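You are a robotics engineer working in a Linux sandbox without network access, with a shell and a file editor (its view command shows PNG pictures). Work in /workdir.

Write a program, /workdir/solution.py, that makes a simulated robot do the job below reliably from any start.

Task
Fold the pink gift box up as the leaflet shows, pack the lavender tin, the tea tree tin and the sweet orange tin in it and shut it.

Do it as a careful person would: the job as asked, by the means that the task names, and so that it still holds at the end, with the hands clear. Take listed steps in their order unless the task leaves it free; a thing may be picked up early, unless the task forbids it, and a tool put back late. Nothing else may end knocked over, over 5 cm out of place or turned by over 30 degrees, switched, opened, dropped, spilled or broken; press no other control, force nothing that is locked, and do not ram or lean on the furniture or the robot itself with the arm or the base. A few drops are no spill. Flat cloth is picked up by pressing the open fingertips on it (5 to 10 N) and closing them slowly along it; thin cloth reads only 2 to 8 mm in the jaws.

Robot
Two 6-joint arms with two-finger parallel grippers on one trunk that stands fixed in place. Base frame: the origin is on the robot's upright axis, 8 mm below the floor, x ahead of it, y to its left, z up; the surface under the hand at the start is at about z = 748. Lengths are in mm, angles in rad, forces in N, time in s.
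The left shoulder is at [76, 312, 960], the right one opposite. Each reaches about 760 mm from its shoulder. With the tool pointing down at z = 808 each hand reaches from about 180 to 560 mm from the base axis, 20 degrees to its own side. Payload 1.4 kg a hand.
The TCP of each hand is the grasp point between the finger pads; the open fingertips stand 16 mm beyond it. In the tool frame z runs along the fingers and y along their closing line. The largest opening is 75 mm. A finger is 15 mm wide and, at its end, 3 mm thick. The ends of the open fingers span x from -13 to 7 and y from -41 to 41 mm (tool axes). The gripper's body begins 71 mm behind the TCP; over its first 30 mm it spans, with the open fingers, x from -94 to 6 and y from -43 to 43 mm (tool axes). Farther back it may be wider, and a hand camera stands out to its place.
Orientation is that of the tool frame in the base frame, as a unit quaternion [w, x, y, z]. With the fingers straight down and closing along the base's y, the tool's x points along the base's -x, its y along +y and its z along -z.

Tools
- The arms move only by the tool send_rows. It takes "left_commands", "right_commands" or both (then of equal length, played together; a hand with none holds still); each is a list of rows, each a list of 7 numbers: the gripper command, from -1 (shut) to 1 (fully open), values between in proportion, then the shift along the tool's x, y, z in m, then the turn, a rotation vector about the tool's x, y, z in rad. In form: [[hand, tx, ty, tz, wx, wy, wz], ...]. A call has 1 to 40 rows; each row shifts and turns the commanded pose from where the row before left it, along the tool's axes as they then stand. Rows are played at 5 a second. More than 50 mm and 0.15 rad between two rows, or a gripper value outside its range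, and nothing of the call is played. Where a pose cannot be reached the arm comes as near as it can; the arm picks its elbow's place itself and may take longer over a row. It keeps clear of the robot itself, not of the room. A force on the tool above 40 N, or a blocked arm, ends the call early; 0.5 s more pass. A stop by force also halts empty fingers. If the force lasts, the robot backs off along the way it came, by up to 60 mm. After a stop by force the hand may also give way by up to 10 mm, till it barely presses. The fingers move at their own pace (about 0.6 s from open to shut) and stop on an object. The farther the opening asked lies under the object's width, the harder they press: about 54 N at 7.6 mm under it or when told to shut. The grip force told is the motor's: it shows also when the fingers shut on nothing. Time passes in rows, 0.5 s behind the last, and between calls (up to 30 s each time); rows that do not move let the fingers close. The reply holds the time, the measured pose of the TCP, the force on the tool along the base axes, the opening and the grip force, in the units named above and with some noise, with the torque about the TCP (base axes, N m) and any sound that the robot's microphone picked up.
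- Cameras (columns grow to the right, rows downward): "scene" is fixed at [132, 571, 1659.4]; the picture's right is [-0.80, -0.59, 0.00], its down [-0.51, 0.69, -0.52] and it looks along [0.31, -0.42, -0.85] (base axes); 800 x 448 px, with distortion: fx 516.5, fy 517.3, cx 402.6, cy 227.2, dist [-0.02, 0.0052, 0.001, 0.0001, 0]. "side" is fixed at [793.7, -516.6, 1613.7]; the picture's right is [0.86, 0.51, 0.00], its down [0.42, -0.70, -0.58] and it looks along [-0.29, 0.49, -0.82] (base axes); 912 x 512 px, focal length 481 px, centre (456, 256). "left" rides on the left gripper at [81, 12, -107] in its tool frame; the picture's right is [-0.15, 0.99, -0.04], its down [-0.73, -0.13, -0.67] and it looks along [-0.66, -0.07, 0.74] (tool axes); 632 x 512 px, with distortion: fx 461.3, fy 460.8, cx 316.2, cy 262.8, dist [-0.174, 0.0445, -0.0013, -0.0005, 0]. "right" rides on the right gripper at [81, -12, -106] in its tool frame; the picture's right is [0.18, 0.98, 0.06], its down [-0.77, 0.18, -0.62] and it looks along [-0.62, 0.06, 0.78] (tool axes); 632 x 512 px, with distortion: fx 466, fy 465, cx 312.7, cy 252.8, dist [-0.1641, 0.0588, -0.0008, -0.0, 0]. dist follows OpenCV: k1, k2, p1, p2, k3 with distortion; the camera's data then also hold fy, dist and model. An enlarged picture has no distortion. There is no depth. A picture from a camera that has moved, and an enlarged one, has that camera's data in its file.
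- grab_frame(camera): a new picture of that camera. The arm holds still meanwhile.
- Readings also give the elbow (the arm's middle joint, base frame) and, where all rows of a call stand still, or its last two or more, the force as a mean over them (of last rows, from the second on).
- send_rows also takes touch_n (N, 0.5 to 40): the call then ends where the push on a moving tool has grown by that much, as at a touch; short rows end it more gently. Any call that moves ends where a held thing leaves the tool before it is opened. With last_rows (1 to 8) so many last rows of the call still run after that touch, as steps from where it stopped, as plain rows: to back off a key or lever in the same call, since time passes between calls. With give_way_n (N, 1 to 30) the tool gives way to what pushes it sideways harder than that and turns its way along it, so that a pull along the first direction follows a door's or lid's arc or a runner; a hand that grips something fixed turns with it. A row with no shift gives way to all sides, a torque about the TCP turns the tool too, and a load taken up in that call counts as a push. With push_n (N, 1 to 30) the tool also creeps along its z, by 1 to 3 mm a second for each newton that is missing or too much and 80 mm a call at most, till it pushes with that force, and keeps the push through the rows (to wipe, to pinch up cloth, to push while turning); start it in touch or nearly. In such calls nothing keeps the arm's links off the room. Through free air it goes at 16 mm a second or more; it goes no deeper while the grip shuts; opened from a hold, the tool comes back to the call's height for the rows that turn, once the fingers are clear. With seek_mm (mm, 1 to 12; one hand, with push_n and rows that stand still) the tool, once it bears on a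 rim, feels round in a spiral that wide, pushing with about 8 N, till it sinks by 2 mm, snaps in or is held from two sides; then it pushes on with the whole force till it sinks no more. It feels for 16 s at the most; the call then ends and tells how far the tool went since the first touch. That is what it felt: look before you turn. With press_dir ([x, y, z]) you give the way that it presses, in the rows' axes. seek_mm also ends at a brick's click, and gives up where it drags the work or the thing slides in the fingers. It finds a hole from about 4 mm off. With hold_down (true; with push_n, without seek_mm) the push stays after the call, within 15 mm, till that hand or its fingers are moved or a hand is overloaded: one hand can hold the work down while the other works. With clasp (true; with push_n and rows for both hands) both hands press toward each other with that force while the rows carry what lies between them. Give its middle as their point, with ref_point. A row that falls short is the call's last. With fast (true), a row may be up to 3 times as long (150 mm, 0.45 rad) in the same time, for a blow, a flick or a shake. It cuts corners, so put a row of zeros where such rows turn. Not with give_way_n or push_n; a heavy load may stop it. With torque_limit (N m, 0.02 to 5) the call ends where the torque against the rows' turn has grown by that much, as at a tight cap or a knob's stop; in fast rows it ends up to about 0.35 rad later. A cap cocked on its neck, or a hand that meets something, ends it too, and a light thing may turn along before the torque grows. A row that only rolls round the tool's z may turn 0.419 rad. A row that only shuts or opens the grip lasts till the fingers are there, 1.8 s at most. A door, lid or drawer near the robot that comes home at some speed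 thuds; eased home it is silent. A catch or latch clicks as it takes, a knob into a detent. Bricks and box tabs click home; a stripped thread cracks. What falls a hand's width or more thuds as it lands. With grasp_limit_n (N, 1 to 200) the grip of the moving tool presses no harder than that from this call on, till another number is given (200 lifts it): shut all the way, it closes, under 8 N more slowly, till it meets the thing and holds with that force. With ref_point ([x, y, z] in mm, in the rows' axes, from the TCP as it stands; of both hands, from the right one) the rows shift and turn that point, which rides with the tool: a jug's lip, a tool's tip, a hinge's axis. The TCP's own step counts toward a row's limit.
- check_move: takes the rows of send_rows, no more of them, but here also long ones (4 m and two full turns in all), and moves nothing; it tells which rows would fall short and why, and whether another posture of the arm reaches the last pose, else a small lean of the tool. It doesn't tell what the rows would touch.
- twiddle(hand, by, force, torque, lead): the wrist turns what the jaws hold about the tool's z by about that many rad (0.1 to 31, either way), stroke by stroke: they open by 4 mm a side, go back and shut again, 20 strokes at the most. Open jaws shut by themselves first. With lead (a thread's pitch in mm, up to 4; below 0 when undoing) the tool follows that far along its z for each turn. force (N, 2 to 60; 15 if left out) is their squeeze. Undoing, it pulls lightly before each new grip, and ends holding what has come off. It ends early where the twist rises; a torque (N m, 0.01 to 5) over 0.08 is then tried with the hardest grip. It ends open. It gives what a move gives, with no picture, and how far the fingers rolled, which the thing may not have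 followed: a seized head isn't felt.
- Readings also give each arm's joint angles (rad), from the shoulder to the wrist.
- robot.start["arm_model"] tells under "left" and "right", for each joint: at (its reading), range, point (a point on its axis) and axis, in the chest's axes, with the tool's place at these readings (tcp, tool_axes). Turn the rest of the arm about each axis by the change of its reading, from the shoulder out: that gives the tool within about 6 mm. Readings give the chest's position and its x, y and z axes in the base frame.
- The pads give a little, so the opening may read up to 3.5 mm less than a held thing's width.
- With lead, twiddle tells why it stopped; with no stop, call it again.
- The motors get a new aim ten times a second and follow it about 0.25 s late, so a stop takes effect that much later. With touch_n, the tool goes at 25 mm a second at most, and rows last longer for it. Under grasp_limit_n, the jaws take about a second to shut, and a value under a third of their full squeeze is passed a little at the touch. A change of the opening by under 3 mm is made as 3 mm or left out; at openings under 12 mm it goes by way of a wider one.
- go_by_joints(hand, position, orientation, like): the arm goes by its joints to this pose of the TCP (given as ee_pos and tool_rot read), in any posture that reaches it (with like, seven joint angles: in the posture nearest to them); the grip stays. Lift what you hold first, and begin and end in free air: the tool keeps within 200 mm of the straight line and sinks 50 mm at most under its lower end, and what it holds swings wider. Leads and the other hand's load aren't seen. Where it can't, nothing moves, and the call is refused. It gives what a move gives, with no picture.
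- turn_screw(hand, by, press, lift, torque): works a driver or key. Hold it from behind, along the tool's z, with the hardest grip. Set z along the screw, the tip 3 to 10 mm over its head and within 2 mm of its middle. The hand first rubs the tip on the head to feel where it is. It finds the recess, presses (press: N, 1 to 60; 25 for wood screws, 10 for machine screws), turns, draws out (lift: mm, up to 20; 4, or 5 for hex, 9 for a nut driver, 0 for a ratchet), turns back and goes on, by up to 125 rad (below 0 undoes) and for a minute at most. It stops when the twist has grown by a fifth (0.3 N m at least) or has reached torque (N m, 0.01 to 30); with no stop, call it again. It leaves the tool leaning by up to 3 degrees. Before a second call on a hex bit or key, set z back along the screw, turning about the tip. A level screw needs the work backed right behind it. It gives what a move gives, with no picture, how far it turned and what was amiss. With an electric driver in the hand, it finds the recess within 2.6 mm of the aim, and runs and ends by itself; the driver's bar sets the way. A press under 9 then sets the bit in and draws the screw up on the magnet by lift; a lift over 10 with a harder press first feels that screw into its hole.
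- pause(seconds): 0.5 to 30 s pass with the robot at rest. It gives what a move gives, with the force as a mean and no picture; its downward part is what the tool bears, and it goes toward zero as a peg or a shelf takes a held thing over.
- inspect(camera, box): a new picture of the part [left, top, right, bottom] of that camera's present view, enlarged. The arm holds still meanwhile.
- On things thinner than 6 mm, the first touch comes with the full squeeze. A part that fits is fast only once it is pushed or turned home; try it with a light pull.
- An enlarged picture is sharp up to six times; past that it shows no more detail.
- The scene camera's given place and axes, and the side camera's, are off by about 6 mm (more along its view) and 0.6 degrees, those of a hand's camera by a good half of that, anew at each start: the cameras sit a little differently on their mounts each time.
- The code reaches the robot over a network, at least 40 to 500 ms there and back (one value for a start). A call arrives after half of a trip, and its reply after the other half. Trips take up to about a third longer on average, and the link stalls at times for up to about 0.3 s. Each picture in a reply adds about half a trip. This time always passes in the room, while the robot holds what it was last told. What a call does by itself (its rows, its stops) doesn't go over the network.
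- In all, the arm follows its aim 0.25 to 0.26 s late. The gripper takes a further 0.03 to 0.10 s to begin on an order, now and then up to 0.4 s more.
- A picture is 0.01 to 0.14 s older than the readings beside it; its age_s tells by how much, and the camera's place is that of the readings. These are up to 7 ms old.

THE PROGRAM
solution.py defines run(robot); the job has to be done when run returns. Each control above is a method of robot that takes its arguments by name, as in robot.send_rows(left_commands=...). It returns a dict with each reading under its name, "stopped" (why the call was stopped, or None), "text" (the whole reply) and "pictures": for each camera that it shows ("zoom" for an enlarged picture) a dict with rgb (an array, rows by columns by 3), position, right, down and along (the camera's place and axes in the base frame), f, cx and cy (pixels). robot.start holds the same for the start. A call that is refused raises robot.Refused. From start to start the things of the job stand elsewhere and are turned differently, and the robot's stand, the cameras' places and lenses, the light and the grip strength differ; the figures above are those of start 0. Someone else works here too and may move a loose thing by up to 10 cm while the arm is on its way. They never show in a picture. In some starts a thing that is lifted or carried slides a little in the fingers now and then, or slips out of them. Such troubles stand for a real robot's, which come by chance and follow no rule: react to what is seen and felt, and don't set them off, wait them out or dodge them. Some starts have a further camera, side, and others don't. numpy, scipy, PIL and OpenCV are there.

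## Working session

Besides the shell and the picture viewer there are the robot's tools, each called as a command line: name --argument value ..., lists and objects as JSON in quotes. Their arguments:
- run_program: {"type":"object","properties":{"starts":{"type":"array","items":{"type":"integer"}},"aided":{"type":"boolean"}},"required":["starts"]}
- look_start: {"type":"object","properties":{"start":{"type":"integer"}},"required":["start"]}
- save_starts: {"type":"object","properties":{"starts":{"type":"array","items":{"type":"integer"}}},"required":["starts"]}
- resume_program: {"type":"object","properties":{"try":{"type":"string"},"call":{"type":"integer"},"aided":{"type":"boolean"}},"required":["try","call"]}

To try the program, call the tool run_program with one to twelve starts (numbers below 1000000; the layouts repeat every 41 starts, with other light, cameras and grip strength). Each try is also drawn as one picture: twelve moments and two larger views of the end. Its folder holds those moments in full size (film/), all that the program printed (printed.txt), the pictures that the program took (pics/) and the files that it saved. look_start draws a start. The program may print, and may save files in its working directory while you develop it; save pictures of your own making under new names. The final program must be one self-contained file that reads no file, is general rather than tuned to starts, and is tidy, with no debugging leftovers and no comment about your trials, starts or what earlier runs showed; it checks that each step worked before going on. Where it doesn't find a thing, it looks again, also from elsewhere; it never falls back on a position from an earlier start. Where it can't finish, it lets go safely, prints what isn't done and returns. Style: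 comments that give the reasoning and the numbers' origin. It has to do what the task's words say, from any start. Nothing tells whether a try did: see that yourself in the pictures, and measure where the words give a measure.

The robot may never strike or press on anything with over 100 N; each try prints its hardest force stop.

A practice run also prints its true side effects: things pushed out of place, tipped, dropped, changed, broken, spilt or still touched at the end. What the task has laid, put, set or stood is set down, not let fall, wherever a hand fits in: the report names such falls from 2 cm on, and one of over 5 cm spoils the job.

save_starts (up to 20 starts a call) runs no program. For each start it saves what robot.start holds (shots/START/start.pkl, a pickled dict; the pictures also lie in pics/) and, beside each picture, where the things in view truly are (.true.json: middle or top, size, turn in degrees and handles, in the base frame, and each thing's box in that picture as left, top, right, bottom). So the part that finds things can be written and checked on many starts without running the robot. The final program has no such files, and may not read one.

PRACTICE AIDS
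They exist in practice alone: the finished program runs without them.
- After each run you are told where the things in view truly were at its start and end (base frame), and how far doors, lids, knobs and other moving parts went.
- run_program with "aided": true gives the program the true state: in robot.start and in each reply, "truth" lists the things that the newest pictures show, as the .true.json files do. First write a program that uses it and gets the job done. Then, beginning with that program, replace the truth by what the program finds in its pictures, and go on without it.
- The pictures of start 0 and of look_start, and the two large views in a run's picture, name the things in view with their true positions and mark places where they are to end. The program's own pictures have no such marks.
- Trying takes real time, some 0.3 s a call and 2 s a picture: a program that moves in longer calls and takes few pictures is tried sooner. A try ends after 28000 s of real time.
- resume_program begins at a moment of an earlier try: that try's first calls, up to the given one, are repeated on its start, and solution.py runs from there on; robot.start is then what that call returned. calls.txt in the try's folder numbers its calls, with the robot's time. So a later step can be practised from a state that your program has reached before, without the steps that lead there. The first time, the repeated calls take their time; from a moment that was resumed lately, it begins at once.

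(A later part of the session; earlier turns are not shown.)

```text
truly, parts that move: pink gift box right side turns from 90 (shut) to 0 (open) degrees: 0 at the start, 0 to 153.6 on the way, 90 at the end; pink gift box right front ear turns from 90 (shut) to 0 (open) degrees: -0 at the start, -46.7 to 147.6 on the way, 89.6 at the end; pink gift box inner wall turns from 90 (shut) to 0 (open) degrees: -0 at the start, -0 to 110 on the way, 92.5 at the end; pink gift box front wall turns from 90 (shut) to 0 (open) degrees: -0 at the start, -3 to 91 on the way, 89.4 at the end; pink gift box wall top turns from 90 (shut) to 0 (open) degrees: -0 at the start, -0.1 to 97.8 on the way, 86.6 at the end; pink gift box right back ear turns from 90 (shut) to 0 (open) degrees: 0 at the start, -47.1 to 137.1 on the way, 89.4 at the end; pink gift box back wall turns from 90 (shut) to 0 (open) degrees: -0 at the start, -2.2 to 90.5 on the way, 87.3 at the end; pink gift box right lid wing turns from 90 (shut) to 0 (open) degrees: 0 at the start, 0 to 157.1 on the way, 91 at the end
The box is folded, packed and shut.

start 822: the program ran to its end; ended at 2171 s after 1332 calls; force stops 0; side effects: none; picture: runs/104_start822/film.png
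truly, at the start (base frame, mm): pink gift box middle [484.0, -207.0, 744.0], turned 144.0 degrees; lavender tin middle [386.0, 86.0, 756.0], turned 57.0 degrees; pink gift box inside top [483.0, -208.0, 745.0], turned 144.0 degrees; tea tree tin middle [460.0, 128.0, 756.0], turned -132.0 degrees; sweet orange tin middle [509.0, 187.0, 756.0], turned -95.0 degrees; pink gift box right back ear middle [337.0, -204.0, 744.0], turned to 0.0 degrees (shut 90.0, open 0.0); pink gift box right lid wing middle [296.0, -278.0, 744.0], turned to 0.0 degrees (shut 90.0, open 0.0); pink gift box right side middle [387.0, -136.0, 744.0], turned to 0.0 degrees (shut 90.0, open 0.0); pink gift box back wall middle [434.0, -276.0, 744.0], turned to -0.0 degrees (shut 90.0, open 0.0); pink gift box lid middle [386.0, -341.0, 744.0], turned to -0.0 degrees (shut 90.0, open 0.0); pink gift box lid flap middle [341.0, -402.0, 744.0], turned to 0.0 degrees (shut 90.0, open 0.0); pink gift box right front ear middle [439.0, -65.0, 744.0], turned to -0.0 degrees (shut 90.0, open 0.0); pink gift box front wall middle [535.0, -138.0, 744.0], turned to -0.0 degrees (shut 90.0, open 0.0); pink gift box left lid wing middle [473.0, -408.0, 744.0], turned to 0.0 degrees (shut 90.0, open 0.0); pink gift box left back ear middle [531.0, -347.0, 744.0], turned to 0.0 degrees (shut 90.0, open 0.0); pink gift box wall top middle [551.0, -115.0, 744.0], turned to -0.0 degrees (shut 90.0, open 0.0)
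truly, at the end (base frame, mm): pink gift box middle [388.0, -92.0, 744.0], turned 174.0 degrees; lavender tin middle [440.0, -101.0, 754.0], turned 102.0 degrees; pink gift box inside top [387.0, -93.0, 745.0], turned 174.0 degrees; tea tree tin middle [329.0, -90.0, 754.0], turned -43.0 degrees; sweet orange tin middle [384.0, -94.0, 754.0], turned 20.0 degrees; pink gift box right back ear middle [313.0, -143.0, 768.0], turned to 89.4 degrees (shut 90.0, open 0.0); pink gift box back wall middle [381.0, -154.0, 768.0], turned to 87.2 degrees (shut 90.0, open 0.0); pink gift box left back ear middle [451.0, -157.0, 768.0], turned to 89.4 degrees (shut 90.0, open 0.0); pink gift box lid middle [387.0, -99.0, 793.0], turned to 91.4 degrees (shut 90.0, open 0.0); pink gift box right lid wing middle [296.0, -87.0, 775.0], turned to 90.3 degrees (shut 90.0, open 0.0); pink gift box right side middle [291.0, -82.0, 768.0], turned to 90.0 degrees (shut 90.0, open 0.0); tin tray middle [441.0, 146.0, 748.0], turned 125.0 degrees; pink gift box left lid wing middle [478.0, -105.0, 775.0], turned to 90.9 degrees (shut 90.0, open 0.0); pink gift box left side middle [484.0, -101.0, 768.0], turned to 89.4 degrees (shut 90.0, open 0.0); pink gift box wall top middle [393.0, -33.0, 792.0], turned to 88.9 degrees (shut 90.0, open 0.0); pink gift box lid flap middle [393.0, -42.0, 775.0], turned to 88.0 degrees (shut 90.0, open 0.0)
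truly, parts that move: pink gift box right back ear turns from 90 (shut) to 0 (open) degrees: 0 at the start, -47.6 to 137.6 on the way, 89.4 at the end; pink gift box right lid wing turns from 90 (shut) to 0 (open) degrees: 0 at the start, 0 to 155.7 on the way, 90.3 at the end; pink gift box right side turns from 90 (shut) to 0 (open) degrees: 0 at the start, 0 to 152.3 on the way, 90 at the end; pink gift box back wall turns from 90 (shut) to 0 (open) degrees: -0 at the start, -0.5 to 90.5 on the way, 87.2 at the end; pink gift box lid turns from 90 (shut) to 0 (open) degrees: -0 at the start, -0.4 to 91.8 on the way, 91.4 at the end; pink gift box lid flap turns from 90 (shut) to 0 (open) degrees: 0 at the start, 0 to 123.1 on the way, 88 at the end; pink gift box right front ear turns from 90 (shut) to 0 (open) degrees: -0 at the start, -47.2 to 137.4 on the way, 89.6 at the end; pink gift box front wall turns from 90 (shut) to 0 (open) degrees: -0 at the start, -2.1 to 90.6 on the way, 89.4 at the end
Backing off: the right hand has met something
Backing off: the tea tree tin is not where it was
The box is folded, packed and shut.

start 825: the program ran to its end; ended at 2277 s after 1409 calls; force stops 0; side effects: none; picture: runs/104_start825/film.png
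truly, at the start (base frame, mm): pink gift box middle [435.0, -111.0, 732.0], turned 159.0 degrees; lavender tin middle [526.0, 176.0, 744.0], turned -146.0 degrees; pink gift box inside top [434.0, -113.0, 734.0], turned 159.0 degrees; tea tree tin middle [585.0, 154.0, 744.0], turned 108.0 degrees; sweet orange tin middle [663.0, 108.0, 744.0], turned 118.0 degrees; pink gift box right back ear middle [292.0, -148.0, 732.0], turned to 0.0 degrees (shut 90.0, open 0.0); pink gift box right side middle [322.0, -68.0, 732.0], turned to -0.0 degrees (shut 90.0, open 0.0); pink gift box right lid wing middle [272.0, -230.0, 732.0], turned to 0.0 degrees (shut 90.0, open 0.0); pink gift box back wall middle [404.0, -191.0, 732.0], turned to -0.0 degrees (shut 90.0, open 0.0); pink gift box lid middle [376.0, -267.0, 732.0], turned to -0.0 degrees (shut 90.0, open 0.0); pink gift box right front ear middle [354.0, 13.0, 732.0], turned to -0.0 degrees (shut 90.0, open 0.0); pink gift box lid flap middle [348.0, -338.0, 732.0], turned to 0.0 degrees (shut 90.0, open 0.0); pink gift box front wall middle [466.0, -31.0, 732.0], turned to -0.0 degrees (shut 90.0, open 0.0); pink gift box wall top middle [476.0, -6.0, 732.0], turned to -0.0 degrees (shut 90.0, open 0.0); pink gift box left back ear middle [517.0, -234.0, 732.0], turned to 0.0 degrees (shut 90.0, open 0.0); pink gift box left lid wing middle [477.0, -308.0, 732.0], turned to 0.0 degrees (shut 90.0, open 0.0)
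truly, at the end (base frame, mm): pink gift box middle [400.0, -150.0, 732.0], turned -178.0 degrees; lavender tin middle [453.0, -154.0, 742.0], turned -75.0 degrees; pink gift box inside top [400.0, -152.0, 734.0], turned -178.0 degrees; tea tree tin middle [340.0, -156.0, 742.0], turned -175.0 degrees; sweet orange tin middle [403.0, -154.0, 742.0], turned 111.0 degrees; pink gift box right back ear middle [333.0, -212.0, 757.0], turned to 89.4 degrees (shut 90.0, open 0.0); pink gift box back wall middle [403.0, -213.0, 757.0], turned to 87.2 degrees (shut 90.0, open 0.0); pink gift box right lid wing middle [308.0, -158.0, 765.0], turned to 87.8 degrees (shut 90.0, open 0.0); pink gift box lid middle [401.0, -158.0, 783.0], turned to 90.5 degrees (shut 90.0, open 0.0); pink gift box right side middle [304.0, -154.0, 757.0], turned to 89.7 degrees (shut 90.0, open 0.0); pink gift box left back ear middle [472.0, -206.0, 757.0], turned to 89.4 degrees (shut 90.0, open 0.0); pink gift box wall top middle [398.0, -92.0, 781.0], turned to 85.2 degrees (shut 90.0, open 0.0); pink gift box right front ear middle [331.0, -95.0, 757.0], turned to 89.6 degrees (shut 90.0, open 0.0); pink gift box left lid wing middle [492.0, -150.0, 765.0], turned to 90.8 degrees (shut 90.0, open 0.0); pink gift box lid flap middle [398.0, -100.0, 765.0], turned to 88.8 degrees (shut 90.0, open 0.0); pink gift box inner wall middle [398.0, -96.0, 757.0], turned to 94.0 degrees (shut 90.0, open 0.0)
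truly, parts that move: pink gift box right back ear turns from 90 (shut) to 0 (open) degrees: 0 at the start, -40.8 to 138.2 on the way, 89.4 at the end; pink gift box right side turns from 90 (shut) to 0 (open) degrees: -0 at the start, -0 to 151.9 on the way, 89.7 at the end; pink gift box right lid wing turns from 90 (shut) to 0 (open) degrees: 0 at the start, 0 to 148.6 on the way, 87.8 at the end; pink gift box back wall turns from 90 (shut) to 0 (open) degrees: -0 at the start, -0.3 to 90.6 on the way, 87.2 at the end; pink gift box lid turns from 90 (shut) to 0 (open) degrees: -0 at the start, -0.1 to 90.9 on the way, 90.5 at the end; pink gift box right front ear turns from 90 (shut) to 0 (open) degrees: -0 at the start, -40.4 to 157.3 on the way, 89.6 at the end; pink gift box lid flap turns from 90 (shut) to 0 (open) degrees: 0 at the start, 0 to 126.3 on the way, 88.8 at the end; pink gift box front wall turns from 90 (shut) to 0 (open) degrees: -0 at the start, -2.3 to 90.6 on the way, 89.4 at the end
Backing off: the sweet orange tin is not where it was
Backing off: the sweet orange tin is not where it was
Backing off: the sweet orange tin is not where it was
The box is folded, packed and shut.

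start 827: the program ran to its end; ended at 1944 s after 1233 calls; force stops 0; side effects: none; picture: runs/104_start827/film.png
truly, at the start (base frame, mm): pink gift box middle [390.0, -213.0, 746.0], turned 180.0 degrees; lavender tin middle [417.0, 137.0, 758.0], turned 120.0 degrees; pink gift box inside top [390.0, -215.0, 748.0], turned 180.0 degrees; tea tree tin middle [481.0, 30.0, 758.0], turned -178.0 degrees; sweet orange tin middle [365.0, 187.0, 758.0], turned -170.0 degrees; tin tray middle [421.0, 112.0, 750.0], turned -135.0 degrees; pink gift box right front ear middle [270.0, -125.0, 746.0], turned to -0.0 degrees (shut 90.0, open 0.0); pink gift box right side middle [270.0, -212.0, 746.0], turned to 0.0 degrees (shut 90.0, open 0.0); pink gift box front wall middle [391.0, -127.0, 746.0], turned to -0.0 degrees (shut 90.0, open 0.0); pink gift box wall top middle [391.0, -100.0, 746.0], turned to -0.0 degrees (shut 90.0, open 0.0); pink gift box inner wall middle [391.0, -73.0, 746.0], turned to -0.0 degrees (shut 90.0, open 0.0); pink gift box right back ear middle [269.0, -297.0, 746.0], turned to 0.0 degrees (shut 90.0, open 0.0); pink gift box back wall middle [390.0, -299.0, 746.0], turned to -0.0 degrees (shut 90.0, open 0.0); pink gift box left front ear middle [511.0, -127.0, 746.0], turned to -0.0 degrees (shut 90.0, open 0.0); pink gift box left side middle [511.0, -214.0, 746.0], turned to 0.0 degrees (shut 90.0, open 0.0); pink gift box right lid wing middle [279.0, -381.0, 746.0], turned to 0.0 degrees (shut 90.0, open 0.0)
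truly, at the end (base frame, mm): pink gift box middle [378.0, -92.0, 746.0], turned 179.0 degrees; lavender tin middle [438.0, -97.0, 756.0], turned -172.0 degrees; pink gift box inside top [378.0, -94.0, 748.0], turned 179.0 degrees; tea tree tin middle [323.0, -94.0, 756.0], turned -67.0 degrees; sweet orange tin middle [378.0, -95.0, 756.0], turned 159.0 degrees; pink gift box right back ear middle [307.0, -149.0, 770.0], turned to 89.4 degrees (shut 90.0, open 0.0); pink gift box back wall middle [377.0, -155.0, 770.0], turned to 87.2 degrees (shut 90.0, open 0.0); pink gift box left back ear middle [447.0, -152.0, 770.0], turned to 89.4 degrees (shut 90.0, open 0.0); pink gift box lid middle [378.0, -99.0, 796.0], turned to 90.8 degrees (shut 90.0, open 0.0); pink gift box right lid wing middle [286.0, -94.0, 779.0], turned to 89.4 degrees (shut 90.0, open 0.0); pink gift box right side middle [282.0, -90.0, 770.0], turned to 90.0 degrees (shut 90.0, open 0.0); tin tray middle [421.0, 112.0, 750.0], turned -135.0 degrees; pink gift box left lid wing middle [470.0, -98.0, 779.0], turned to 91.4 degrees (shut 90.0, open 0.0); pink gift box left side middle [475.0, -95.0, 770.0], turned to 89.4 degrees (shut 90.0, open 0.0); box leaflet middle [666.0, 264.0, 877.0], turned -82.0 degrees; pink gift box wall top middle [380.0, -34.0, 794.0], turned to 90.2 degrees (shut 90.0, open 0.0)
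truly, parts that move: pink gift box right front ear turns from 90 (shut) to 0 (open) degrees: -0 at the start, -45.3 to 147.5 on the way, 89.6 at the end; pink gift box right side turns from 90 (shut) to 0 (open) degrees: 0 at the start, 0 to 153.4 on the way, 90 at the end; pink gift box front wall turns from 90 (shut) to 0 (open) degrees: -0 at the start, -2.2 to 90.6 on the way, 89.4 at the end; pink gift box wall top turns from 90 (shut) to 0 (open) degrees: -0 at the start, -0 to 97.2 on the way, 90.2 at the end; pink gift box inner wall turns from 90 (shut) to 0 (open) degrees: -0 at the start, -0 to 110.6 on the way, 88.9 at the end; pink gift box right back ear turns from 90 (shut) to 0 (open) degrees: 0 at the start, -45.7 to 137.5 on the way, 89.4 at the end; pink gift box back wall turns from 90 (shut) to 0 (open) degrees: -0 at the start, -1.9 to 90.6 on the way, 87.2 at the end; pink gift box left front ear turns from 90 (shut) to 0 (open) degrees: -0 at the start, -62.5 to 156.6 on the way, 89.6 at the end
The box is folded, packed and shut.

start 828: the program ran to its end; ended at 2331 s after 1303 calls; force stops 0; side effects: none; picture: runs/104_start828/film.png
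truly, at the start (base frame, mm): pink gift box middle [405.0, -35.0, 743.0], turned 163.0 degrees; lavender tin middle [367.0, 343.0, 755.0], turned 120.0 degrees; pink gift box inside top [405.0, -37.0, 745.0], turned 163.0 degrees; tea tree tin middle [438.0, 311.0, 755.0], turned 38.0 degrees; sweet orange tin middle [294.0, 413.0, 755.0], turned -165.0 degrees; pink gift box right side middle [290.0, 0.0, 743.0], turned to 0.0 degrees (shut 90.0, open 0.0); pink gift box right back ear middle [265.0, -81.0, 743.0], turned to 0.0 degrees (shut 90.0, open 0.0); pink gift box right front ear middle [316.0, 84.0, 743.0], turned to -0.0 degrees (shut 90.0, open 0.0); tin tray middle [385.0, 348.0, 747.0], turned -132.0 degrees; pink gift box back wall middle [380.0, -117.0, 743.0], turned to -0.0 degrees (shut 90.0, open 0.0); pink gift box front wall middle [431.0, 47.0, 743.0], turned to -0.0 degrees (shut 90.0, open 0.0); pink gift box right lid wing middle [251.0, -164.0, 743.0], turned to 0.0 degrees (shut 90.0, open 0.0); pink gift box wall top middle [439.0, 73.0, 743.0], turned to -0.0 degrees (shut 90.0, open 0.0); pink gift box inner wall middle [447.0, 98.0, 743.0], turned to -0.0 degrees (shut 90.0, open 0.0); pink gift box lid middle [356.0, -194.0, 743.0], turned to -0.0 degrees (shut 90.0, open 0.0); pink gift box left side middle [520.0, -71.0, 743.0], turned to 0.0 degrees (shut 90.0, open 0.0)
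truly, at the end (base frame, mm): pink gift box middle [379.0, -72.0, 743.0], turned 178.0 degrees; lavender tin middle [436.0, -80.0, 753.0], turned 101.0 degrees; pink gift box inside top [379.0, -74.0, 745.0], turned 178.0 degrees; tea tree tin middle [321.0, -76.0, 753.0], turned 132.0 degrees; sweet orange tin middle [373.0, -76.0, 753.0], turned 59.0 degrees; tin tray middle [385.0, 348.0, 747.0], turned -132.0 degrees; pink gift box right back ear middle [308.0, -128.0, 767.0], turned to 89.4 degrees (shut 90.0, open 0.0); pink gift box back wall middle [377.0, -135.0, 767.0], turned to 87.2 degrees (shut 90.0, open 0.0); pink gift box left back ear middle [447.0, -132.0, 767.0], turned to 89.4 degrees (shut 90.0, open 0.0); pink gift box lid middle [379.0, -79.0, 792.0], turned to 91.3 degrees (shut 90.0, open 0.0); pink gift box right lid wing middle [287.0, -73.0, 775.0], turned to 89.6 degrees (shut 90.0, open 0.0); pink gift box right side middle [283.0, -69.0, 767.0], turned to 90.0 degrees (shut 90.0, open 0.0); pink gift box left lid wing middle [471.0, -79.0, 775.0], turned to 89.7 degrees (shut 90.0, open 0.0); pink gift box left side middle [476.0, -75.0, 767.0], turned to 90.0 degrees (shut 90.0, open 0.0); pink gift box wall top middle [381.0, -13.0, 791.0], turned to 86.0 degrees (shut 90.0, open 0.0); pink gift box lid flap middle [381.0, -22.0, 774.0], turned to 88.1 degrees (shut 90.0, open 0.0)
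truly, parts that move: pink gift box right side turns from 90 (shut) to 0 (open) degrees: 0 at the start, 0 to 161.8 on the way, 90 at the end; pink gift box right back ear turns from 90 (shut) to 0 (open) degrees: 0 at the start, -76 to 157.3 on the way, 89.4 at the end; pink gift box right front ear turns from 90 (shut) to 0 (open) degrees: -0 at the start, -75.6 to 146.8 on the way, 89.6 at the end; pink gift box back wall turns from 90 (shut) to 0 (open) degrees: -0 at the start, -3.8 to 90.6 on the way, 87.2 at the end; pink gift box front wall turns from 90 (shut) to 0 (open) degrees: -0 at the start, -2.3 to 90.6 on the way, 89.4 at the end; pink gift box right lid wing turns from 90 (shut) to 0 (open) degrees: 0 at the start, 0 to 153.4 on the way, 89.6 at the end; pink gift box wall top turns from 90 (shut) to 0 (open) degrees: -0 at the start, -0.1 to 97 on the way, 86 at the end; pink gift box inner wall turns from 90 (shut) to 0 (open) degrees: -0 at the start, -0 to 110.3 on the way, 93.1 at the end
The box is folded, packed and shut.

start 830: the program ran to its end; ended at 2191 s after 1377 calls; force stops 0; side effects: none; picture: runs/104_start830/film.png
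truly, at the start (base frame, mm): pink gift box middle [368.0, -157.0, 745.0], turned 180.0 degrees; lavender tin middle [528.0, 209.0, 757.0], turned 75.0 degrees; pink gift box inside top [368.0, -159.0, 746.0], turned 180.0 degrees; tea tree tin middle [413.0, 94.0, 757.0], turned -90.0 degrees; sweet orange tin middle [462.0, 143.0, 757.0], turned 144.0 degrees; pink gift box right side middle [247.0, -157.0, 745.0], turned to 0.0 degrees (shut 90.0, open 0.0); pink gift box right front ear middle [247.0, -69.0, 745.0], turned to -0.0 degrees (shut 90.0, open 0.0); pink gift box front wall middle [368.0, -71.0, 745.0], turned to -0.0 degrees (shut 90.0, open 0.0); pink gift box wall top middle [368.0, -44.0, 745.0], turned to -0.0 degrees (shut 90.0, open 0.0); pink gift box right back ear middle [247.0, -242.0, 745.0], turned to 0.0 degrees (shut 90.0, open 0.0); pink gift box back wall middle [367.0, -243.0, 745.0], turned to -0.0 degrees (shut 90.0, open 0.0); pink gift box inner wall middle [368.0, -17.0, 745.0], turned to -0.0 degrees (shut 90.0, open 0.0); pink gift box left side middle [488.0, -157.0, 745.0], turned to 0.0 degrees (shut 90.0, open 0.0); pink gift box right lid wing middle [258.0, -326.0, 745.0], turned to 0.0 degrees (shut 90.0, open 0.0); pink gift box left front ear middle [488.0, -70.0, 745.0], turned to -0.0 degrees (shut 90.0, open 0.0); pink gift box lid middle [367.0, -323.0, 745.0], turned to -0.0 degrees (shut 90.0, open 0.0)
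truly, at the end (base frame, mm): pink gift box middle [363.0, -88.0, 745.0], turned 174.0 degrees; lavender tin middle [418.0, -99.0, 755.0], turned 158.0 degrees; pink gift box inside top [363.0, -90.0, 746.0], turned 174.0 degrees; tea tree tin middle [307.0, -86.0, 755.0], turned -124.0 degrees; pink gift box back wall middle [356.0, -151.0, 769.0], turned to 87.3 degrees (shut 90.0, open 0.0); pink gift box right back ear middle [288.0, -139.0, 769.0], turned to 89.4 degrees (shut 90.0, open 0.0); pink gift box left back ear middle [426.0, -153.0, 769.0], turned to 89.4 degrees (shut 90.0, open 0.0); pink gift box lid middle [362.0, -95.0, 793.0], turned to 92.2 degrees (shut 90.0, open 0.0); pink gift box right lid wing middle [271.0, -83.0, 776.0], turned to 89.4 degrees (shut 90.0, open 0.0); tin tray middle [473.0, 160.0, 749.0], turned -51.0 degrees; pink gift box right side middle [267.0, -79.0, 769.0], turned to 90.0 degrees (shut 90.0, open 0.0); pink gift box left lid wing middle [454.0, -102.0, 776.0], turned to 90.9 degrees (shut 90.0, open 0.0); pink gift box left side middle [459.0, -98.0, 769.0], turned to 90.0 degrees (shut 90.0, open 0.0); pink gift box wall top middle [368.0, -30.0, 793.0], turned to 86.6 degrees (shut 90.0, open 0.0); pink gift box lid flap middle [368.0, -38.0, 774.0], turned to 87.4 degrees (shut 90.0, open 0.0); purple washcloth middle [660.0, -364.0, 771.0], its own corners [[671.0, -359.0, 754.0], [759.0, -349.0, 762.0], [768.0, -329.0, 770.0], [565.0, -282.0, 771.0]], 25% lying open
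truly, parts that move: pink gift box right side turns from 90 (shut) to 0 (open) degrees: 0 at the start, 0 to 160.9 on the way, 90 at the end; pink gift box right front ear turns from 90 (shut) to 0 (open) degrees: -0 at the start, -71 to 137 on the way, 89.6 at the end; pink gift box front wall turns from 90 (shut) to 0 (open) degrees: -0 at the start, -2.7 to 90.6 on the way, 89.4 at the end; pink gift box wall top turns from 90 (shut) to 0 (open) degrees: -0 at the start, -0.1 to 97.3 on the way, 86.6 at the end; pink gift box right back ear turns from 90 (shut) to 0 (open) degrees: 0 at the start, -71.3 to 146.9 on the way, 89.4 at the end; pink gift box back wall turns from 90 (shut) to 0 (open) degrees: -0 at the start, -0.3 to 90.6 on the way, 87.3 at the end; pink gift box inner wall turns from 90 (shut) to 0 (open) degrees: -0 at the start, -0 to 109.4 on the way, 92.6 at the end; pink gift box left side turns from 90 (shut) to 0 (open) degrees: 0 at the start, 0 to 154.8 on the way, 90 at the end
Backing off: stopped in row 14 (left hand): the held thing left the tool; the commanded pose is now the measured one
The box is folded, packed and shut.

start 831: the program ran to its end; ended at 1997 s after 1219 calls; force stops 0; side effects: none; picture: runs/104_start831/film.png
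truly, at the start (base frame, mm): pink gift box middle [414.0, -34.0, 732.0], turned -159.0 degrees; lavender tin middle [468.0, 307.0, 744.0], turned 25.0 degrees; pink gift box inside top [415.0, -36.0, 734.0], turned -159.0 degrees; tea tree tin middle [520.0, 363.0, 744.0], turned 12.0 degrees; sweet orange tin middle [376.0, 289.0, 744.0], turned 144.0 degrees; pink gift box right front ear middle [270.0, 4.0, 732.0], turned to -0.0 degrees (shut 90.0, open 0.0); pink gift box right side middle [301.0, -78.0, 732.0], turned to -0.0 degrees (shut 90.0, open 0.0); pink gift box right back ear middle [332.0, -157.0, 732.0], turned to 0.0 degrees (shut 90.0, open 0.0); pink gift box front wall middle [383.0, 46.0, 732.0], turned to -0.0 degrees (shut 90.0, open 0.0); pink gift box wall top middle [373.0, 71.0, 732.0], turned to -0.0 degrees (shut 90.0, open 0.0); pink gift box inner wall middle [363.0, 97.0, 732.0], turned to -0.0 degrees (shut 90.0, open 0.0); pink gift box back wall middle [445.0, -114.0, 732.0], turned to -0.0 degrees (shut 90.0, open 0.0); pink gift box right lid wing middle [373.0, -231.0, 732.0], turned to 0.0 degrees (shut 90.0, open 0.0); pink gift box lid middle [474.0, -189.0, 732.0], turned to -0.0 degrees (shut 90.0, open 0.0); pink gift box left front ear middle [495.0, 91.0, 732.0], turned to -0.0 degrees (shut 90.0, open 0.0); pink gift box left side middle [527.0, 10.0, 732.0], turned to 0.0 degrees (shut 90.0, open 0.0)
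truly, at the end (base frame, mm): pink gift box middle [400.0, -76.0, 732.0], turned 179.0 degrees; lavender tin middle [459.0, -79.0, 742.0], turned 160.0 degrees; pink gift box inside top [400.0, -77.0, 734.0], turned 179.0 degrees; tea tree tin middle [343.0, -79.0, 742.0], turned 26.0 degrees; sweet orange tin middle [400.0, -79.0, 742.0], turned 22.0 degrees; tin tray middle [452.0, 327.0, 736.0], turned 131.0 degrees; pink gift box right back ear middle [329.0, -132.0, 756.0], turned to 89.4 degrees (shut 90.0, open 0.0); pink gift box back wall middle [399.0, -138.0, 756.0], turned to 87.2 degrees (shut 90.0, open 0.0); pink gift box left back ear middle [468.0, -136.0, 756.0], turned to 89.4 degrees (shut 90.0, open 0.0); pink gift box lid middle [400.0, -83.0, 782.0], turned to 91.1 degrees (shut 90.0, open 0.0); pink gift box right lid wing middle [308.0, -77.0, 764.0], turned to 89.5 degrees (shut 90.0, open 0.0); pink gift box right side middle [304.0, -73.0, 756.0], turned to 90.1 degrees (shut 90.0, open 0.0); pink gift box left lid wing middle [491.0, -82.0, 764.0], turned to 92.6 degrees (shut 90.0, open 0.0); pink gift box left side middle [497.0, -78.0, 756.0], turned to 89.4 degrees (shut 90.0, open 0.0); pink gift box wall top middle [402.0, -17.0, 780.0], turned to 85.8 degrees (shut 90.0, open 0.0); pink gift box lid flap middle [401.0, -26.0, 764.0], turned to 88.3 degrees (shut 90.0, open 0.0)
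truly, parts that move: pink gift box right front ear turns from 90 (shut) to 0 (open) degrees: -0 at the start, -59.5 to 157.5 on the way, 89.6 at the end; pink gift box right side turns from 90 (shut) to 0 (open) degrees: -0 at the start, -0 to 157.3 on the way, 90.1 at the end; pink gift box right back ear turns from 90 (shut) to 0 (open) degrees: 0 at the start, -59.8 to 136.2 on the way, 89.4 at the end; pink gift box front wall turns from 90 (shut) to 0 (open) degrees: -0 at the start, -2.5 to 91.1 on the way, 89.4 at the end; pink gift box wall top turns from 90 (shut) to 0 (open) degrees: -0 at the start, -0.1 to 97.7 on the way, 85.8 at the end; pink gift box inner wall turns from 90 (shut) to 0 (open) degrees: -0 at the start, -0 to 109.4 on the way, 93.3 at the end; pink gift box back wall turns from 90 (shut) to 0 (open) degrees: -0 at the start, -2.2 to 90.6 on the way, 87.2 at the end; pink gift box right lid wing turns from 90 (shut) to 0 (open) degrees: 0 at the start, 0 to 153.8 on the way, 89.5 at the end
The box is folded, packed and shut.

start 832: the program ran to its end; ended at 2581 s after 1514 calls; force stops 0; side effects: none; picture: runs/104_start832/film.png
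truly, at the start (base frame, mm): pink gift box middle [459.0, -233.0, 734.0], turned 139.0 degrees; lavender tin middle [624.0, 131.0, 746.0], turned -148.0 degrees; pink gift box inside top [458.0, -234.0, 735.0], turned 139.0 degrees; tea tree tin middle [581.0, 211.0, 746.0], turned -50.0 degrees; sweet orange tin middle [628.0, 29.0, 746.0], turned 45.0 degrees; pink gift box right side middle [368.0, -154.0, 734.0], turned to 0.0 degrees (shut 90.0, open 0.0); pink gift box right back ear middle [312.0, -219.0, 734.0], turned to 0.0 degrees (shut 90.0, open 0.0); pink gift box right front ear middle [425.0, -88.0, 734.0], turned to -0.0 degrees (shut 90.0, open 0.0); pink gift box right lid wing middle [266.0, -289.0, 734.0], turned to 0.0 degrees (shut 90.0, open 0.0); pink gift box back wall middle [403.0, -298.0, 734.0], turned to -0.0 degrees (shut 90.0, open 0.0); pink gift box front wall middle [515.0, -168.0, 734.0], turned to -0.0 degrees (shut 90.0, open 0.0); pink gift box lid middle [351.0, -359.0, 734.0], turned to -0.0 degrees (shut 90.0, open 0.0); pink gift box wall top middle [533.0, -147.0, 734.0], turned to -0.0 degrees (shut 90.0, open 0.0); pink gift box inner wall middle [550.0, -126.0, 734.0], turned to -0.0 degrees (shut 90.0, open 0.0); pink gift box lid flap middle [301.0, -416.0, 734.0], turned to 0.0 degrees (shut 90.0, open 0.0); pink gift box left side middle [551.0, -311.0, 734.0], turned to 0.0 degrees (shut 90.0, open 0.0)
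truly, at the end (base frame, mm): pink gift box middle [378.0, -196.0, 734.0], turned 178.0 degrees; lavender tin middle [437.0, -202.0, 744.0], turned -165.0 degrees; pink gift box inside top [378.0, -198.0, 735.0], turned 178.0 degrees; tea tree tin middle [323.0, -198.0, 744.0], turned -135.0 degrees; sweet orange tin middle [380.0, -200.0, 744.0], turned 41.0 degrees; pink gift box right back ear middle [307.0, -252.0, 758.0], turned to 89.4 degrees (shut 90.0, open 0.0); pink gift box back wall middle [376.0, -259.0, 758.0], turned to 87.3 degrees (shut 90.0, open 0.0); pink gift box lid middle [378.0, -204.0, 782.0], turned to 92.1 degrees (shut 90.0, open 0.0); pink gift box right lid wing middle [286.0, -197.0, 765.0], turned to 88.2 degrees (shut 90.0, open 0.0); pink gift box left back ear middle [446.0, -257.0, 758.0], turned to 89.4 degrees (shut 90.0, open 0.0); pink gift box right side middle [282.0, -193.0, 758.0], turned to 89.9 degrees (shut 90.0, open 0.0); pink gift box left lid wing middle [468.0, -204.0, 765.0], turned to 96.9 degrees (shut 90.0, open 0.0); pink gift box wall top middle [380.0, -138.0, 782.0], turned to 85.9 degrees (shut 90.0, open 0.0); pink gift box lid flap middle [380.0, -146.0, 763.0], turned to 87.4 degrees (shut 90.0, open 0.0); pink gift box left side middle [475.0, -200.0, 758.0], turned to 89.5 degrees (shut 90.0, open 0.0); pink gift box right front ear middle [313.0, -136.0, 758.0], turned to 89.6 degrees (shut 90.0, open 0.0)
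truly, parts that move: pink gift box right side turns from 90 (shut) to 0 (open) degrees: 0 at the start, 0 to 155.5 on the way, 89.9 at the end; pink gift box right back ear turns from 90 (shut) to 0 (open) degrees: 0 at the start, -54.5 to 136.3 on the way, 89.4 at the end; pink gift box right front ear turns from 90 (shut) to 0 (open) degrees: -0 at the start, -54.1 to 147.3 on the way, 89.6 at the end; pink gift box right lid wing turns from 90 (shut) to 0 (open) degrees: 0 at the start, 0 to 157.3 on the way, 88.2 at the end; pink gift box back wall turns from 90 (shut) to 0 (open) degrees: -0 at the start, -2.1 to 90.6 on the way, 87.3 at the end; pink gift box front wall turns from 90 (shut) to 0 (open) degrees: -0 at the start, -3.3 to 90.6 on the way, 89.4 at the end; pink gift box lid turns from 90 (shut) to 0 (open) degrees: -0 at the start, -0.1 to 92.5 on the way, 92.1 at the end; pink gift box wall top turns from 90 (shut) to 0 (open) degrees: -0 at the start, -0 to 97.3 on the way, 85.9 at the end
Backing off: stopped in row 16 (right hand): the arm was blocked (hand on something outside); the commanded pose is now the measured one
Backing off: the tea tree tin is not where it was
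The box is folded, packed and shut.

start 833: the program ran to its end; ended at 3467 s after 3107 calls; force stops 0; side effects: none; picture: runs/104_start833/film.png
truly, at the start (base frame, mm): pink gift box middle [339.0, -30.0, 733.0], turned 175.0 degrees; lavender tin middle [376.0, 262.0, 745.0], turned 176.0 degrees; pink gift box inside top [339.0, -32.0, 734.0], turned 175.0 degrees; tea tree tin middle [330.0, 328.0, 745.0], turned -95.0 degrees; sweet orange tin middle [330.0, 430.0, 745.0], turned 76.0 degrees; tin tray middle [355.0, 331.0, 737.0], turned 7.0 degrees; pink gift box right side middle [219.0, -21.0, 733.0], turned to 0.0 degrees (shut 90.0, open 0.0); pink gift box right front ear middle [226.0, 66.0, 733.0], turned to -0.0 degrees (shut 90.0, open 0.0); pink gift box front wall middle [346.0, 55.0, 733.0], turned to -0.0 degrees (shut 90.0, open 0.0); pink gift box wall top middle [348.0, 82.0, 733.0], turned to -0.0 degrees (shut 90.0, open 0.0); pink gift box inner wall middle [350.0, 109.0, 733.0], turned to -0.0 degrees (shut 90.0, open 0.0); pink gift box right back ear middle [212.0, -106.0, 733.0], turned to 0.0 degrees (shut 90.0, open 0.0); pink gift box back wall middle [332.0, -116.0, 733.0], turned to -0.0 degrees (shut 90.0, open 0.0); pink gift box left side middle [459.0, -40.0, 733.0], turned to 0.0 degrees (shut 90.0, open 0.0); pink gift box left front ear middle [466.0, 47.0, 733.0], turned to -0.0 degrees (shut 90.0, open 0.0); pink gift box right lid wing middle [217.0, -190.0, 733.0], turned to 0.0 degrees (shut 90.0, open 0.0)
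truly, at the end (base frame, mm): pink gift box middle [335.0, -121.0, 733.0], turned -164.0 degrees; lavender tin middle [376.0, 262.0, 745.0], turned 176.0 degrees; pink gift box inside top [336.0, -123.0, 734.0], turned -164.0 degrees; tea tree tin middle [330.0, 328.0, 745.0], turned -95.0 degrees; sweet orange tin middle [330.0, 430.0, 745.0], turned 76.0 degrees; pink gift box right lid wing middle [276.0, -314.0, 739.0], turned to 1.2 degrees (shut 90.0, open 0.0); pink gift box lid flap middle [402.0, -354.0, 743.0], turned to 0.0 degrees (shut 90.0, open 0.0); tin tray middle [355.0, 331.0, 737.0], turned 7.0 degrees; pink gift box lid middle [381.0, -281.0, 739.0], turned to -0.4 degrees (shut 90.0, open 0.0); pink gift box right back ear middle [284.0, -198.0, 757.0], turned to 86.8 degrees (shut 90.0, open 0.0); pink gift box back wall middle [359.0, -204.0, 734.0], turned to 3.6 degrees (shut 90.0, open 0.0); pink gift box right side middle [242.0, -148.0, 757.0], turned to 88.5 degrees (shut 90.0, open 0.0); pink gift box left lid wing middle [487.0, -254.0, 739.0], turned to 0.6 degrees (shut 90.0, open 0.0); pink gift box left back ear middle [427.0, -158.0, 764.0], turned to 86.4 degrees (shut 90.0, open 0.0); pink gift box right front ear middle [250.0, -75.0, 758.0], turned to 69.7 degrees (shut 90.0, open 0.0); pink gift box left side middle [436.0, -93.0, 756.0], turned to 71.2 degrees (shut 90.0, open 0.0)
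truly, parts that move: pink gift box right side turns from 90 (shut) to 0 (open) degrees: 0 at the start, 0 to 160.7 on the way, 88.5 at the end; pink gift box right front ear turns from 90 (shut) to 0 (open) degrees: -0 at the start, -71.2 to 136.6 on the way, 69.7 at the end; pink gift box front wall turns from 90 (shut) to 0 (open) degrees: -0 at the start, -2.6 to 10.9 on the way, 0.4 at the end; pink gift box wall top turns from 90 (shut) to 0 (open) degrees: -0 at the start, -0.1 to 18.5 on the way, 6.2 at the end; pink gift box inner wall turns from 90 (shut) to 0 (open) degrees: -0 at the start, -0 to 89 on the way, 49.3 at the end; pink gift box right back ear turns from 90 (shut) to 0 (open) degrees: 0 at the start, -71.5 to 157.3 on the way, 86.8 at the end; pink gift box back wall turns from 90 (shut) to 0 (open) degrees: -0 at the start, -0.5 to 14.2 on the way, 3.6 at the end; pink gift box left side turns from 90 (shut) to 0 (open) degrees: 0 at the start, 0 to 150 on the way, 71.2 at the end
Backing off: the fingers have not got both layers of the front wall
Backing off: the fingers have not got both layers of the front wall
Backing off: the top of the front wall does not give
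Backing off: the top of the front wall does not give
Backing off: the fingers have not got both layers of the front wall
Backing off: the fingers have not got both layers of the front wall
Backing off: the fingers have not got both layers of the front wall
Backing off: the front's tabs do not click home
Backing off: the fingers have not got both layers of the front wall
Backing off: the top of the front wall does not give
Backing off: the fingers have not got both layers of the front wall
Backing off: the fingers have not got both layers of the front wall
Backing off: the fingers have not got both layers of the front wall
Backing off: the fingers have not got both layers of the front wall
Backing off: the fingers have not got both layers of the front wall
Backing off: the front's tabs do not click home
Backing off: the fingers have not got both layers of the front wall
Backing off: the fingers have not got both layers of the front wall
Backing off: the fingers have not got both layers of the front wall
Backing off: the fingers have not got both layers of the front wall
Backing off: the fingers have not got both layers of the front wall
Backing off: the fingers have not got both layers of the front wall
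Backing off: the fingers have not got both layers of the front wall
Backing off: the right hand has met something
Not done: rolling the front wall in, folding the lid's wings and flap, raising the back wall, packing the tins, shutting the lid

start 836: the program ran to its end; ended at 2719 s after 1353 calls; force stops 0; side effects: none; picture: runs/104_start836/film.png
truly, at the start (base frame, mm): pink gift box middle [432.0, -145.0, 746.0], turned -171.0 degrees; lavender tin middle [400.0, 144.0, 758.0], turned -79.0 degrees; pink gift box inside top [433.0, -147.0, 748.0], turned -171.0 degrees; tea tree tin middle [545.0, 233.0, 758.0], turned -89.0 degrees; sweet orange tin middle [457.0, 197.0, 758.0], turned -135.0 degrees; pink gift box right front ear middle [300.0, -77.0, 746.0], turned to -0.0 degrees (shut 90.0, open 0.0); pink gift box right side middle [313.0, -164.0, 746.0], turned to 0.0 degrees (shut 90.0, open 0.0); pink gift box front wall middle [419.0, -60.0, 746.0], turned to -0.0 degrees (shut 90.0, open 0.0); pink gift box wall top middle [415.0, -33.0, 746.0], turned to -0.0 degrees (shut 90.0, open 0.0); pink gift box inner wall middle [411.0, -6.0, 746.0], turned to -0.0 degrees (shut 90.0, open 0.0); pink gift box right back ear middle [327.0, -248.0, 746.0], turned to 0.0 degrees (shut 90.0, open 0.0); pink gift box back wall middle [446.0, -230.0, 746.0], turned to -0.0 degrees (shut 90.0, open 0.0); pink gift box left front ear middle [538.0, -40.0, 746.0], turned to -0.0 degrees (shut 90.0, open 0.0); pink gift box right lid wing middle [350.0, -329.0, 746.0], turned to 0.0 degrees (shut 90.0, open 0.0); pink gift box left side middle [552.0, -126.0, 746.0], turned to 0.0 degrees (shut 90.0, open 0.0); pink gift box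 lid middle [458.0, -309.0, 746.0], turned to -0.0 degrees (shut 90.0, open 0.0)
truly, at the end (base frame, mm): pink gift box middle [371.0, -13.0, 746.0], turned -169.0 degrees; lavender tin middle [429.0, -12.0, 756.0], turned -150.0 degrees; pink gift box inside top [371.0, -15.0, 748.0], turned -169.0 degrees; tea tree tin middle [316.0, -32.0, 756.0], turned 175.0 degrees; sweet orange tin middle [373.0, -18.0, 756.0], turned -157.0 degrees; pink gift box lid flap middle [394.0, -137.0, 908.0], turned to 33.9 degrees (shut 90.0, open 0.0); pink gift box right lid wing middle [294.0, -127.0, 844.0], turned to 76.1 degrees (shut 90.0, open 0.0); pink gift box lid middle [392.0, -123.0, 836.0], turned to 21.7 degrees (shut 90.0, open 0.0); tin tray middle [485.0, 201.0, 750.0], turned -50.0 degrees; pink gift box left lid wing middle [479.0, -91.0, 844.0], turned to 91.4 degrees (shut 90.0, open 0.0); pink gift box right back ear middle [313.0, -84.0, 771.0], turned to 88.7 degrees (shut 90.0, open 0.0); pink gift box back wall middle [385.0, -89.0, 765.0], turned to 48.8 degrees (shut 90.0, open 0.0); pink gift box wall top middle [360.0, 44.0, 794.0], turned to 90.1 degrees (shut 90.0, open 0.0); pink gift box front wall middle [359.0, 47.0, 771.0], turned to 89.4 degrees (shut 90.0, open 0.0); pink gift box inner wall middle [361.0, 40.0, 771.0], turned to 89.0 degrees (shut 90.0, open 0.0); pink gift box right front ear middle [293.0, 31.0, 771.0], turned to 89.6 degrees (shut 90.0, open 0.0)
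truly, parts that move: pink gift box right front ear turns from 90 (shut) to 0 (open) degrees: -0 at the start, -67.1 to 136.6 on the way, 89.6 at the end; pink gift box right side turns from 90 (shut) to 0 (open) degrees: 0 at the start, 0 to 159.8 on the way, 89.2 at the end; pink gift box front wall turns from 90 (shut) to 0 (open) degrees: -0 at the start, -3.9 to 91 on the way, 89.4 at the end; pink gift box wall top turns from 90 (shut) to 0 (open) degrees: -0 at the start, -0.1 to 98.2 on the way, 90.1 at the end; pink gift box inner wall turns from 90 (shut) to 0 (open) degrees: -0 at the start, -0 to 111 on the way, 89 at the end; pink gift box right back ear turns from 90 (shut) to 0 (open) degrees: 0 at the start, -67.4 to 147.4 on the way, 88.7 at the end; pink gift box back wall turns from 90 (shut) to 0 (open) degrees: -0 at the start, -0.4 to 90.9 on the way, 48.8 at the end; pink gift box left front ear turns from 90 (shut) to 0 (open) degrees: -0 at the start, -37.1 to 155.7 on the way, 89.6 at the end
Backing off: the box does not look as it should
Backing off: the box does not look as it should
Backing off: the box does not look as it should
Not done: shutting the lid
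```

```bash
cd /workdir && cat > dev/pp.py <<'E'
# pp.py RUNDIR lo hi [filter] [max]: sheet of the program's own pictures
import sys,glob,os
from PIL import Image, ImageDraw
d,lo,hi=sys.argv[1],int(sys.argv[2]),int(sys.argv[3]); flt=sys.argv[4] if len(sys.argv)>4 else ''; mx=int(sys.argv[5]) if len(sys.argv)>5 else 12
fs=sorted((int(os.path.basename(f).split('_')[0]),f) for f in glob.glob(f'/workdir/runs/{d}/pics/*.png'))
fs=[f for n,f in fs if lo<=n<=hi and flt in os.path.basename(f)]; print(len(fs),' '.join(os.path.basename(f)[:-4] for f in fs[:60]))
fs=fs[:mx]; h=225 if flt=='zoom' else 324
W=Image.new('RGB',(1600,h*((len(fs)+3)//4)))
for k,f in enumerate(fs):
    i=Image.open(f).convert('RGB'); i.thumbnail((400,h)); ImageDraw.Draw(i).text((3,3),os.path.basename(f),fill='yellow'); W.paste(i,(k%4*400,k//4*h))
W.save('/workdir/pics/w.png')
E
python3 dev/pp.py 104_start836 1180 1400 '' 16
```

```text
50 1185_right 1186_zoom 1189_right 1192_right 1195_right 1198_right 1203_left 1214_right 1255_right 1262_right 1263_zoom 1266_right 1271_right 1272_zoom 1279_left 1282_left 1283_zoom 1288_right 1291_right 1292_zoom 1296_right 1301_right 1302_zoom 1305_scene 1312_right 1319_right 1320_zoom 1323_right 1328_right 1329_zoom 1336_left 1341_left 1342_zoom 1345_left 1351_left 1352_zoom 1357_right 1360_right 1361_zoom 1364_scene 1371_right 1378_right 1379_zoom 1382_right 1385_right 1386_zoom 1391_left 1394_left 1395_zoom 1400_right
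```

View /workdir/pics/w.png

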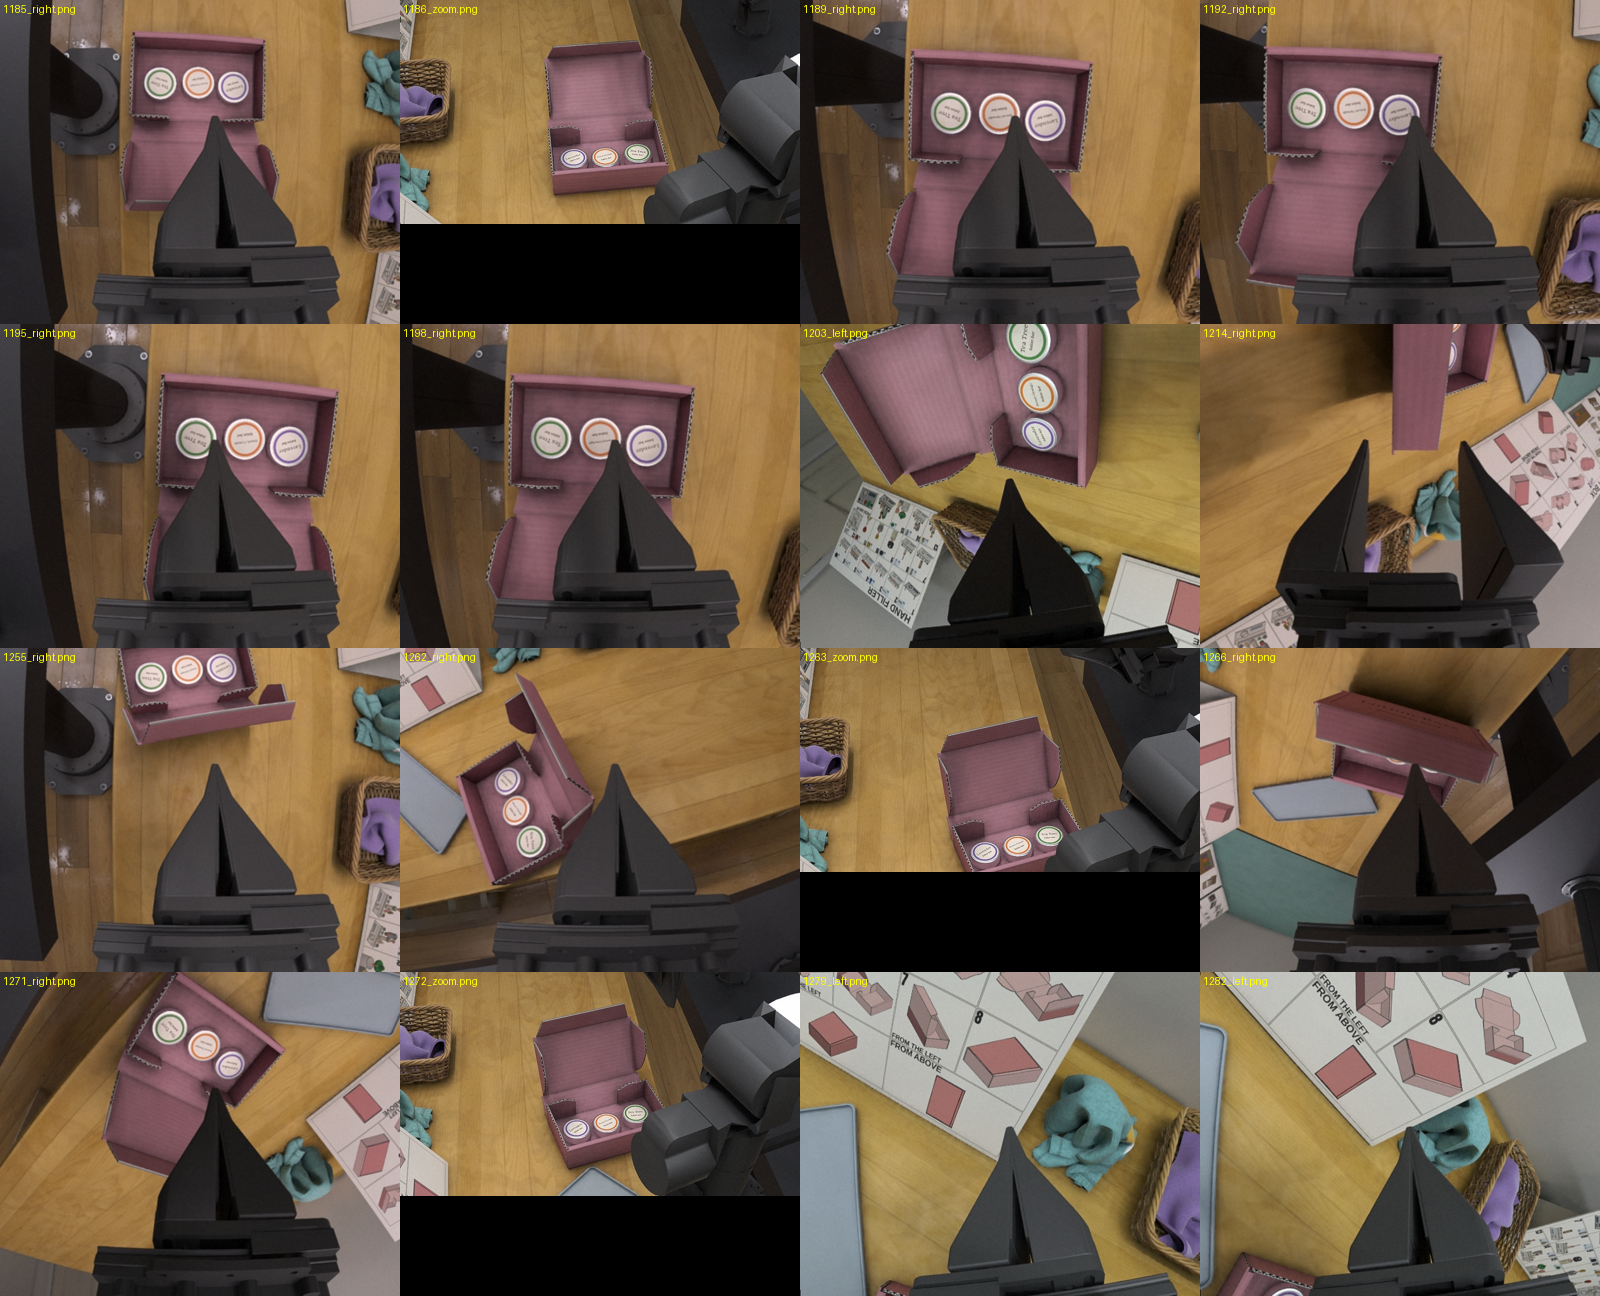

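```bash
cd /workdir && python3 dev/pp.py 104_start833 380 900 zoom 16 | cut -c1-300
```

```text
12 384_zoom 429_zoom 488_zoom 514_zoom 562_zoom 592_zoom 600_zoom 630_zoom 738_zoom 758_zoom 865_zoom 882_zoom
```

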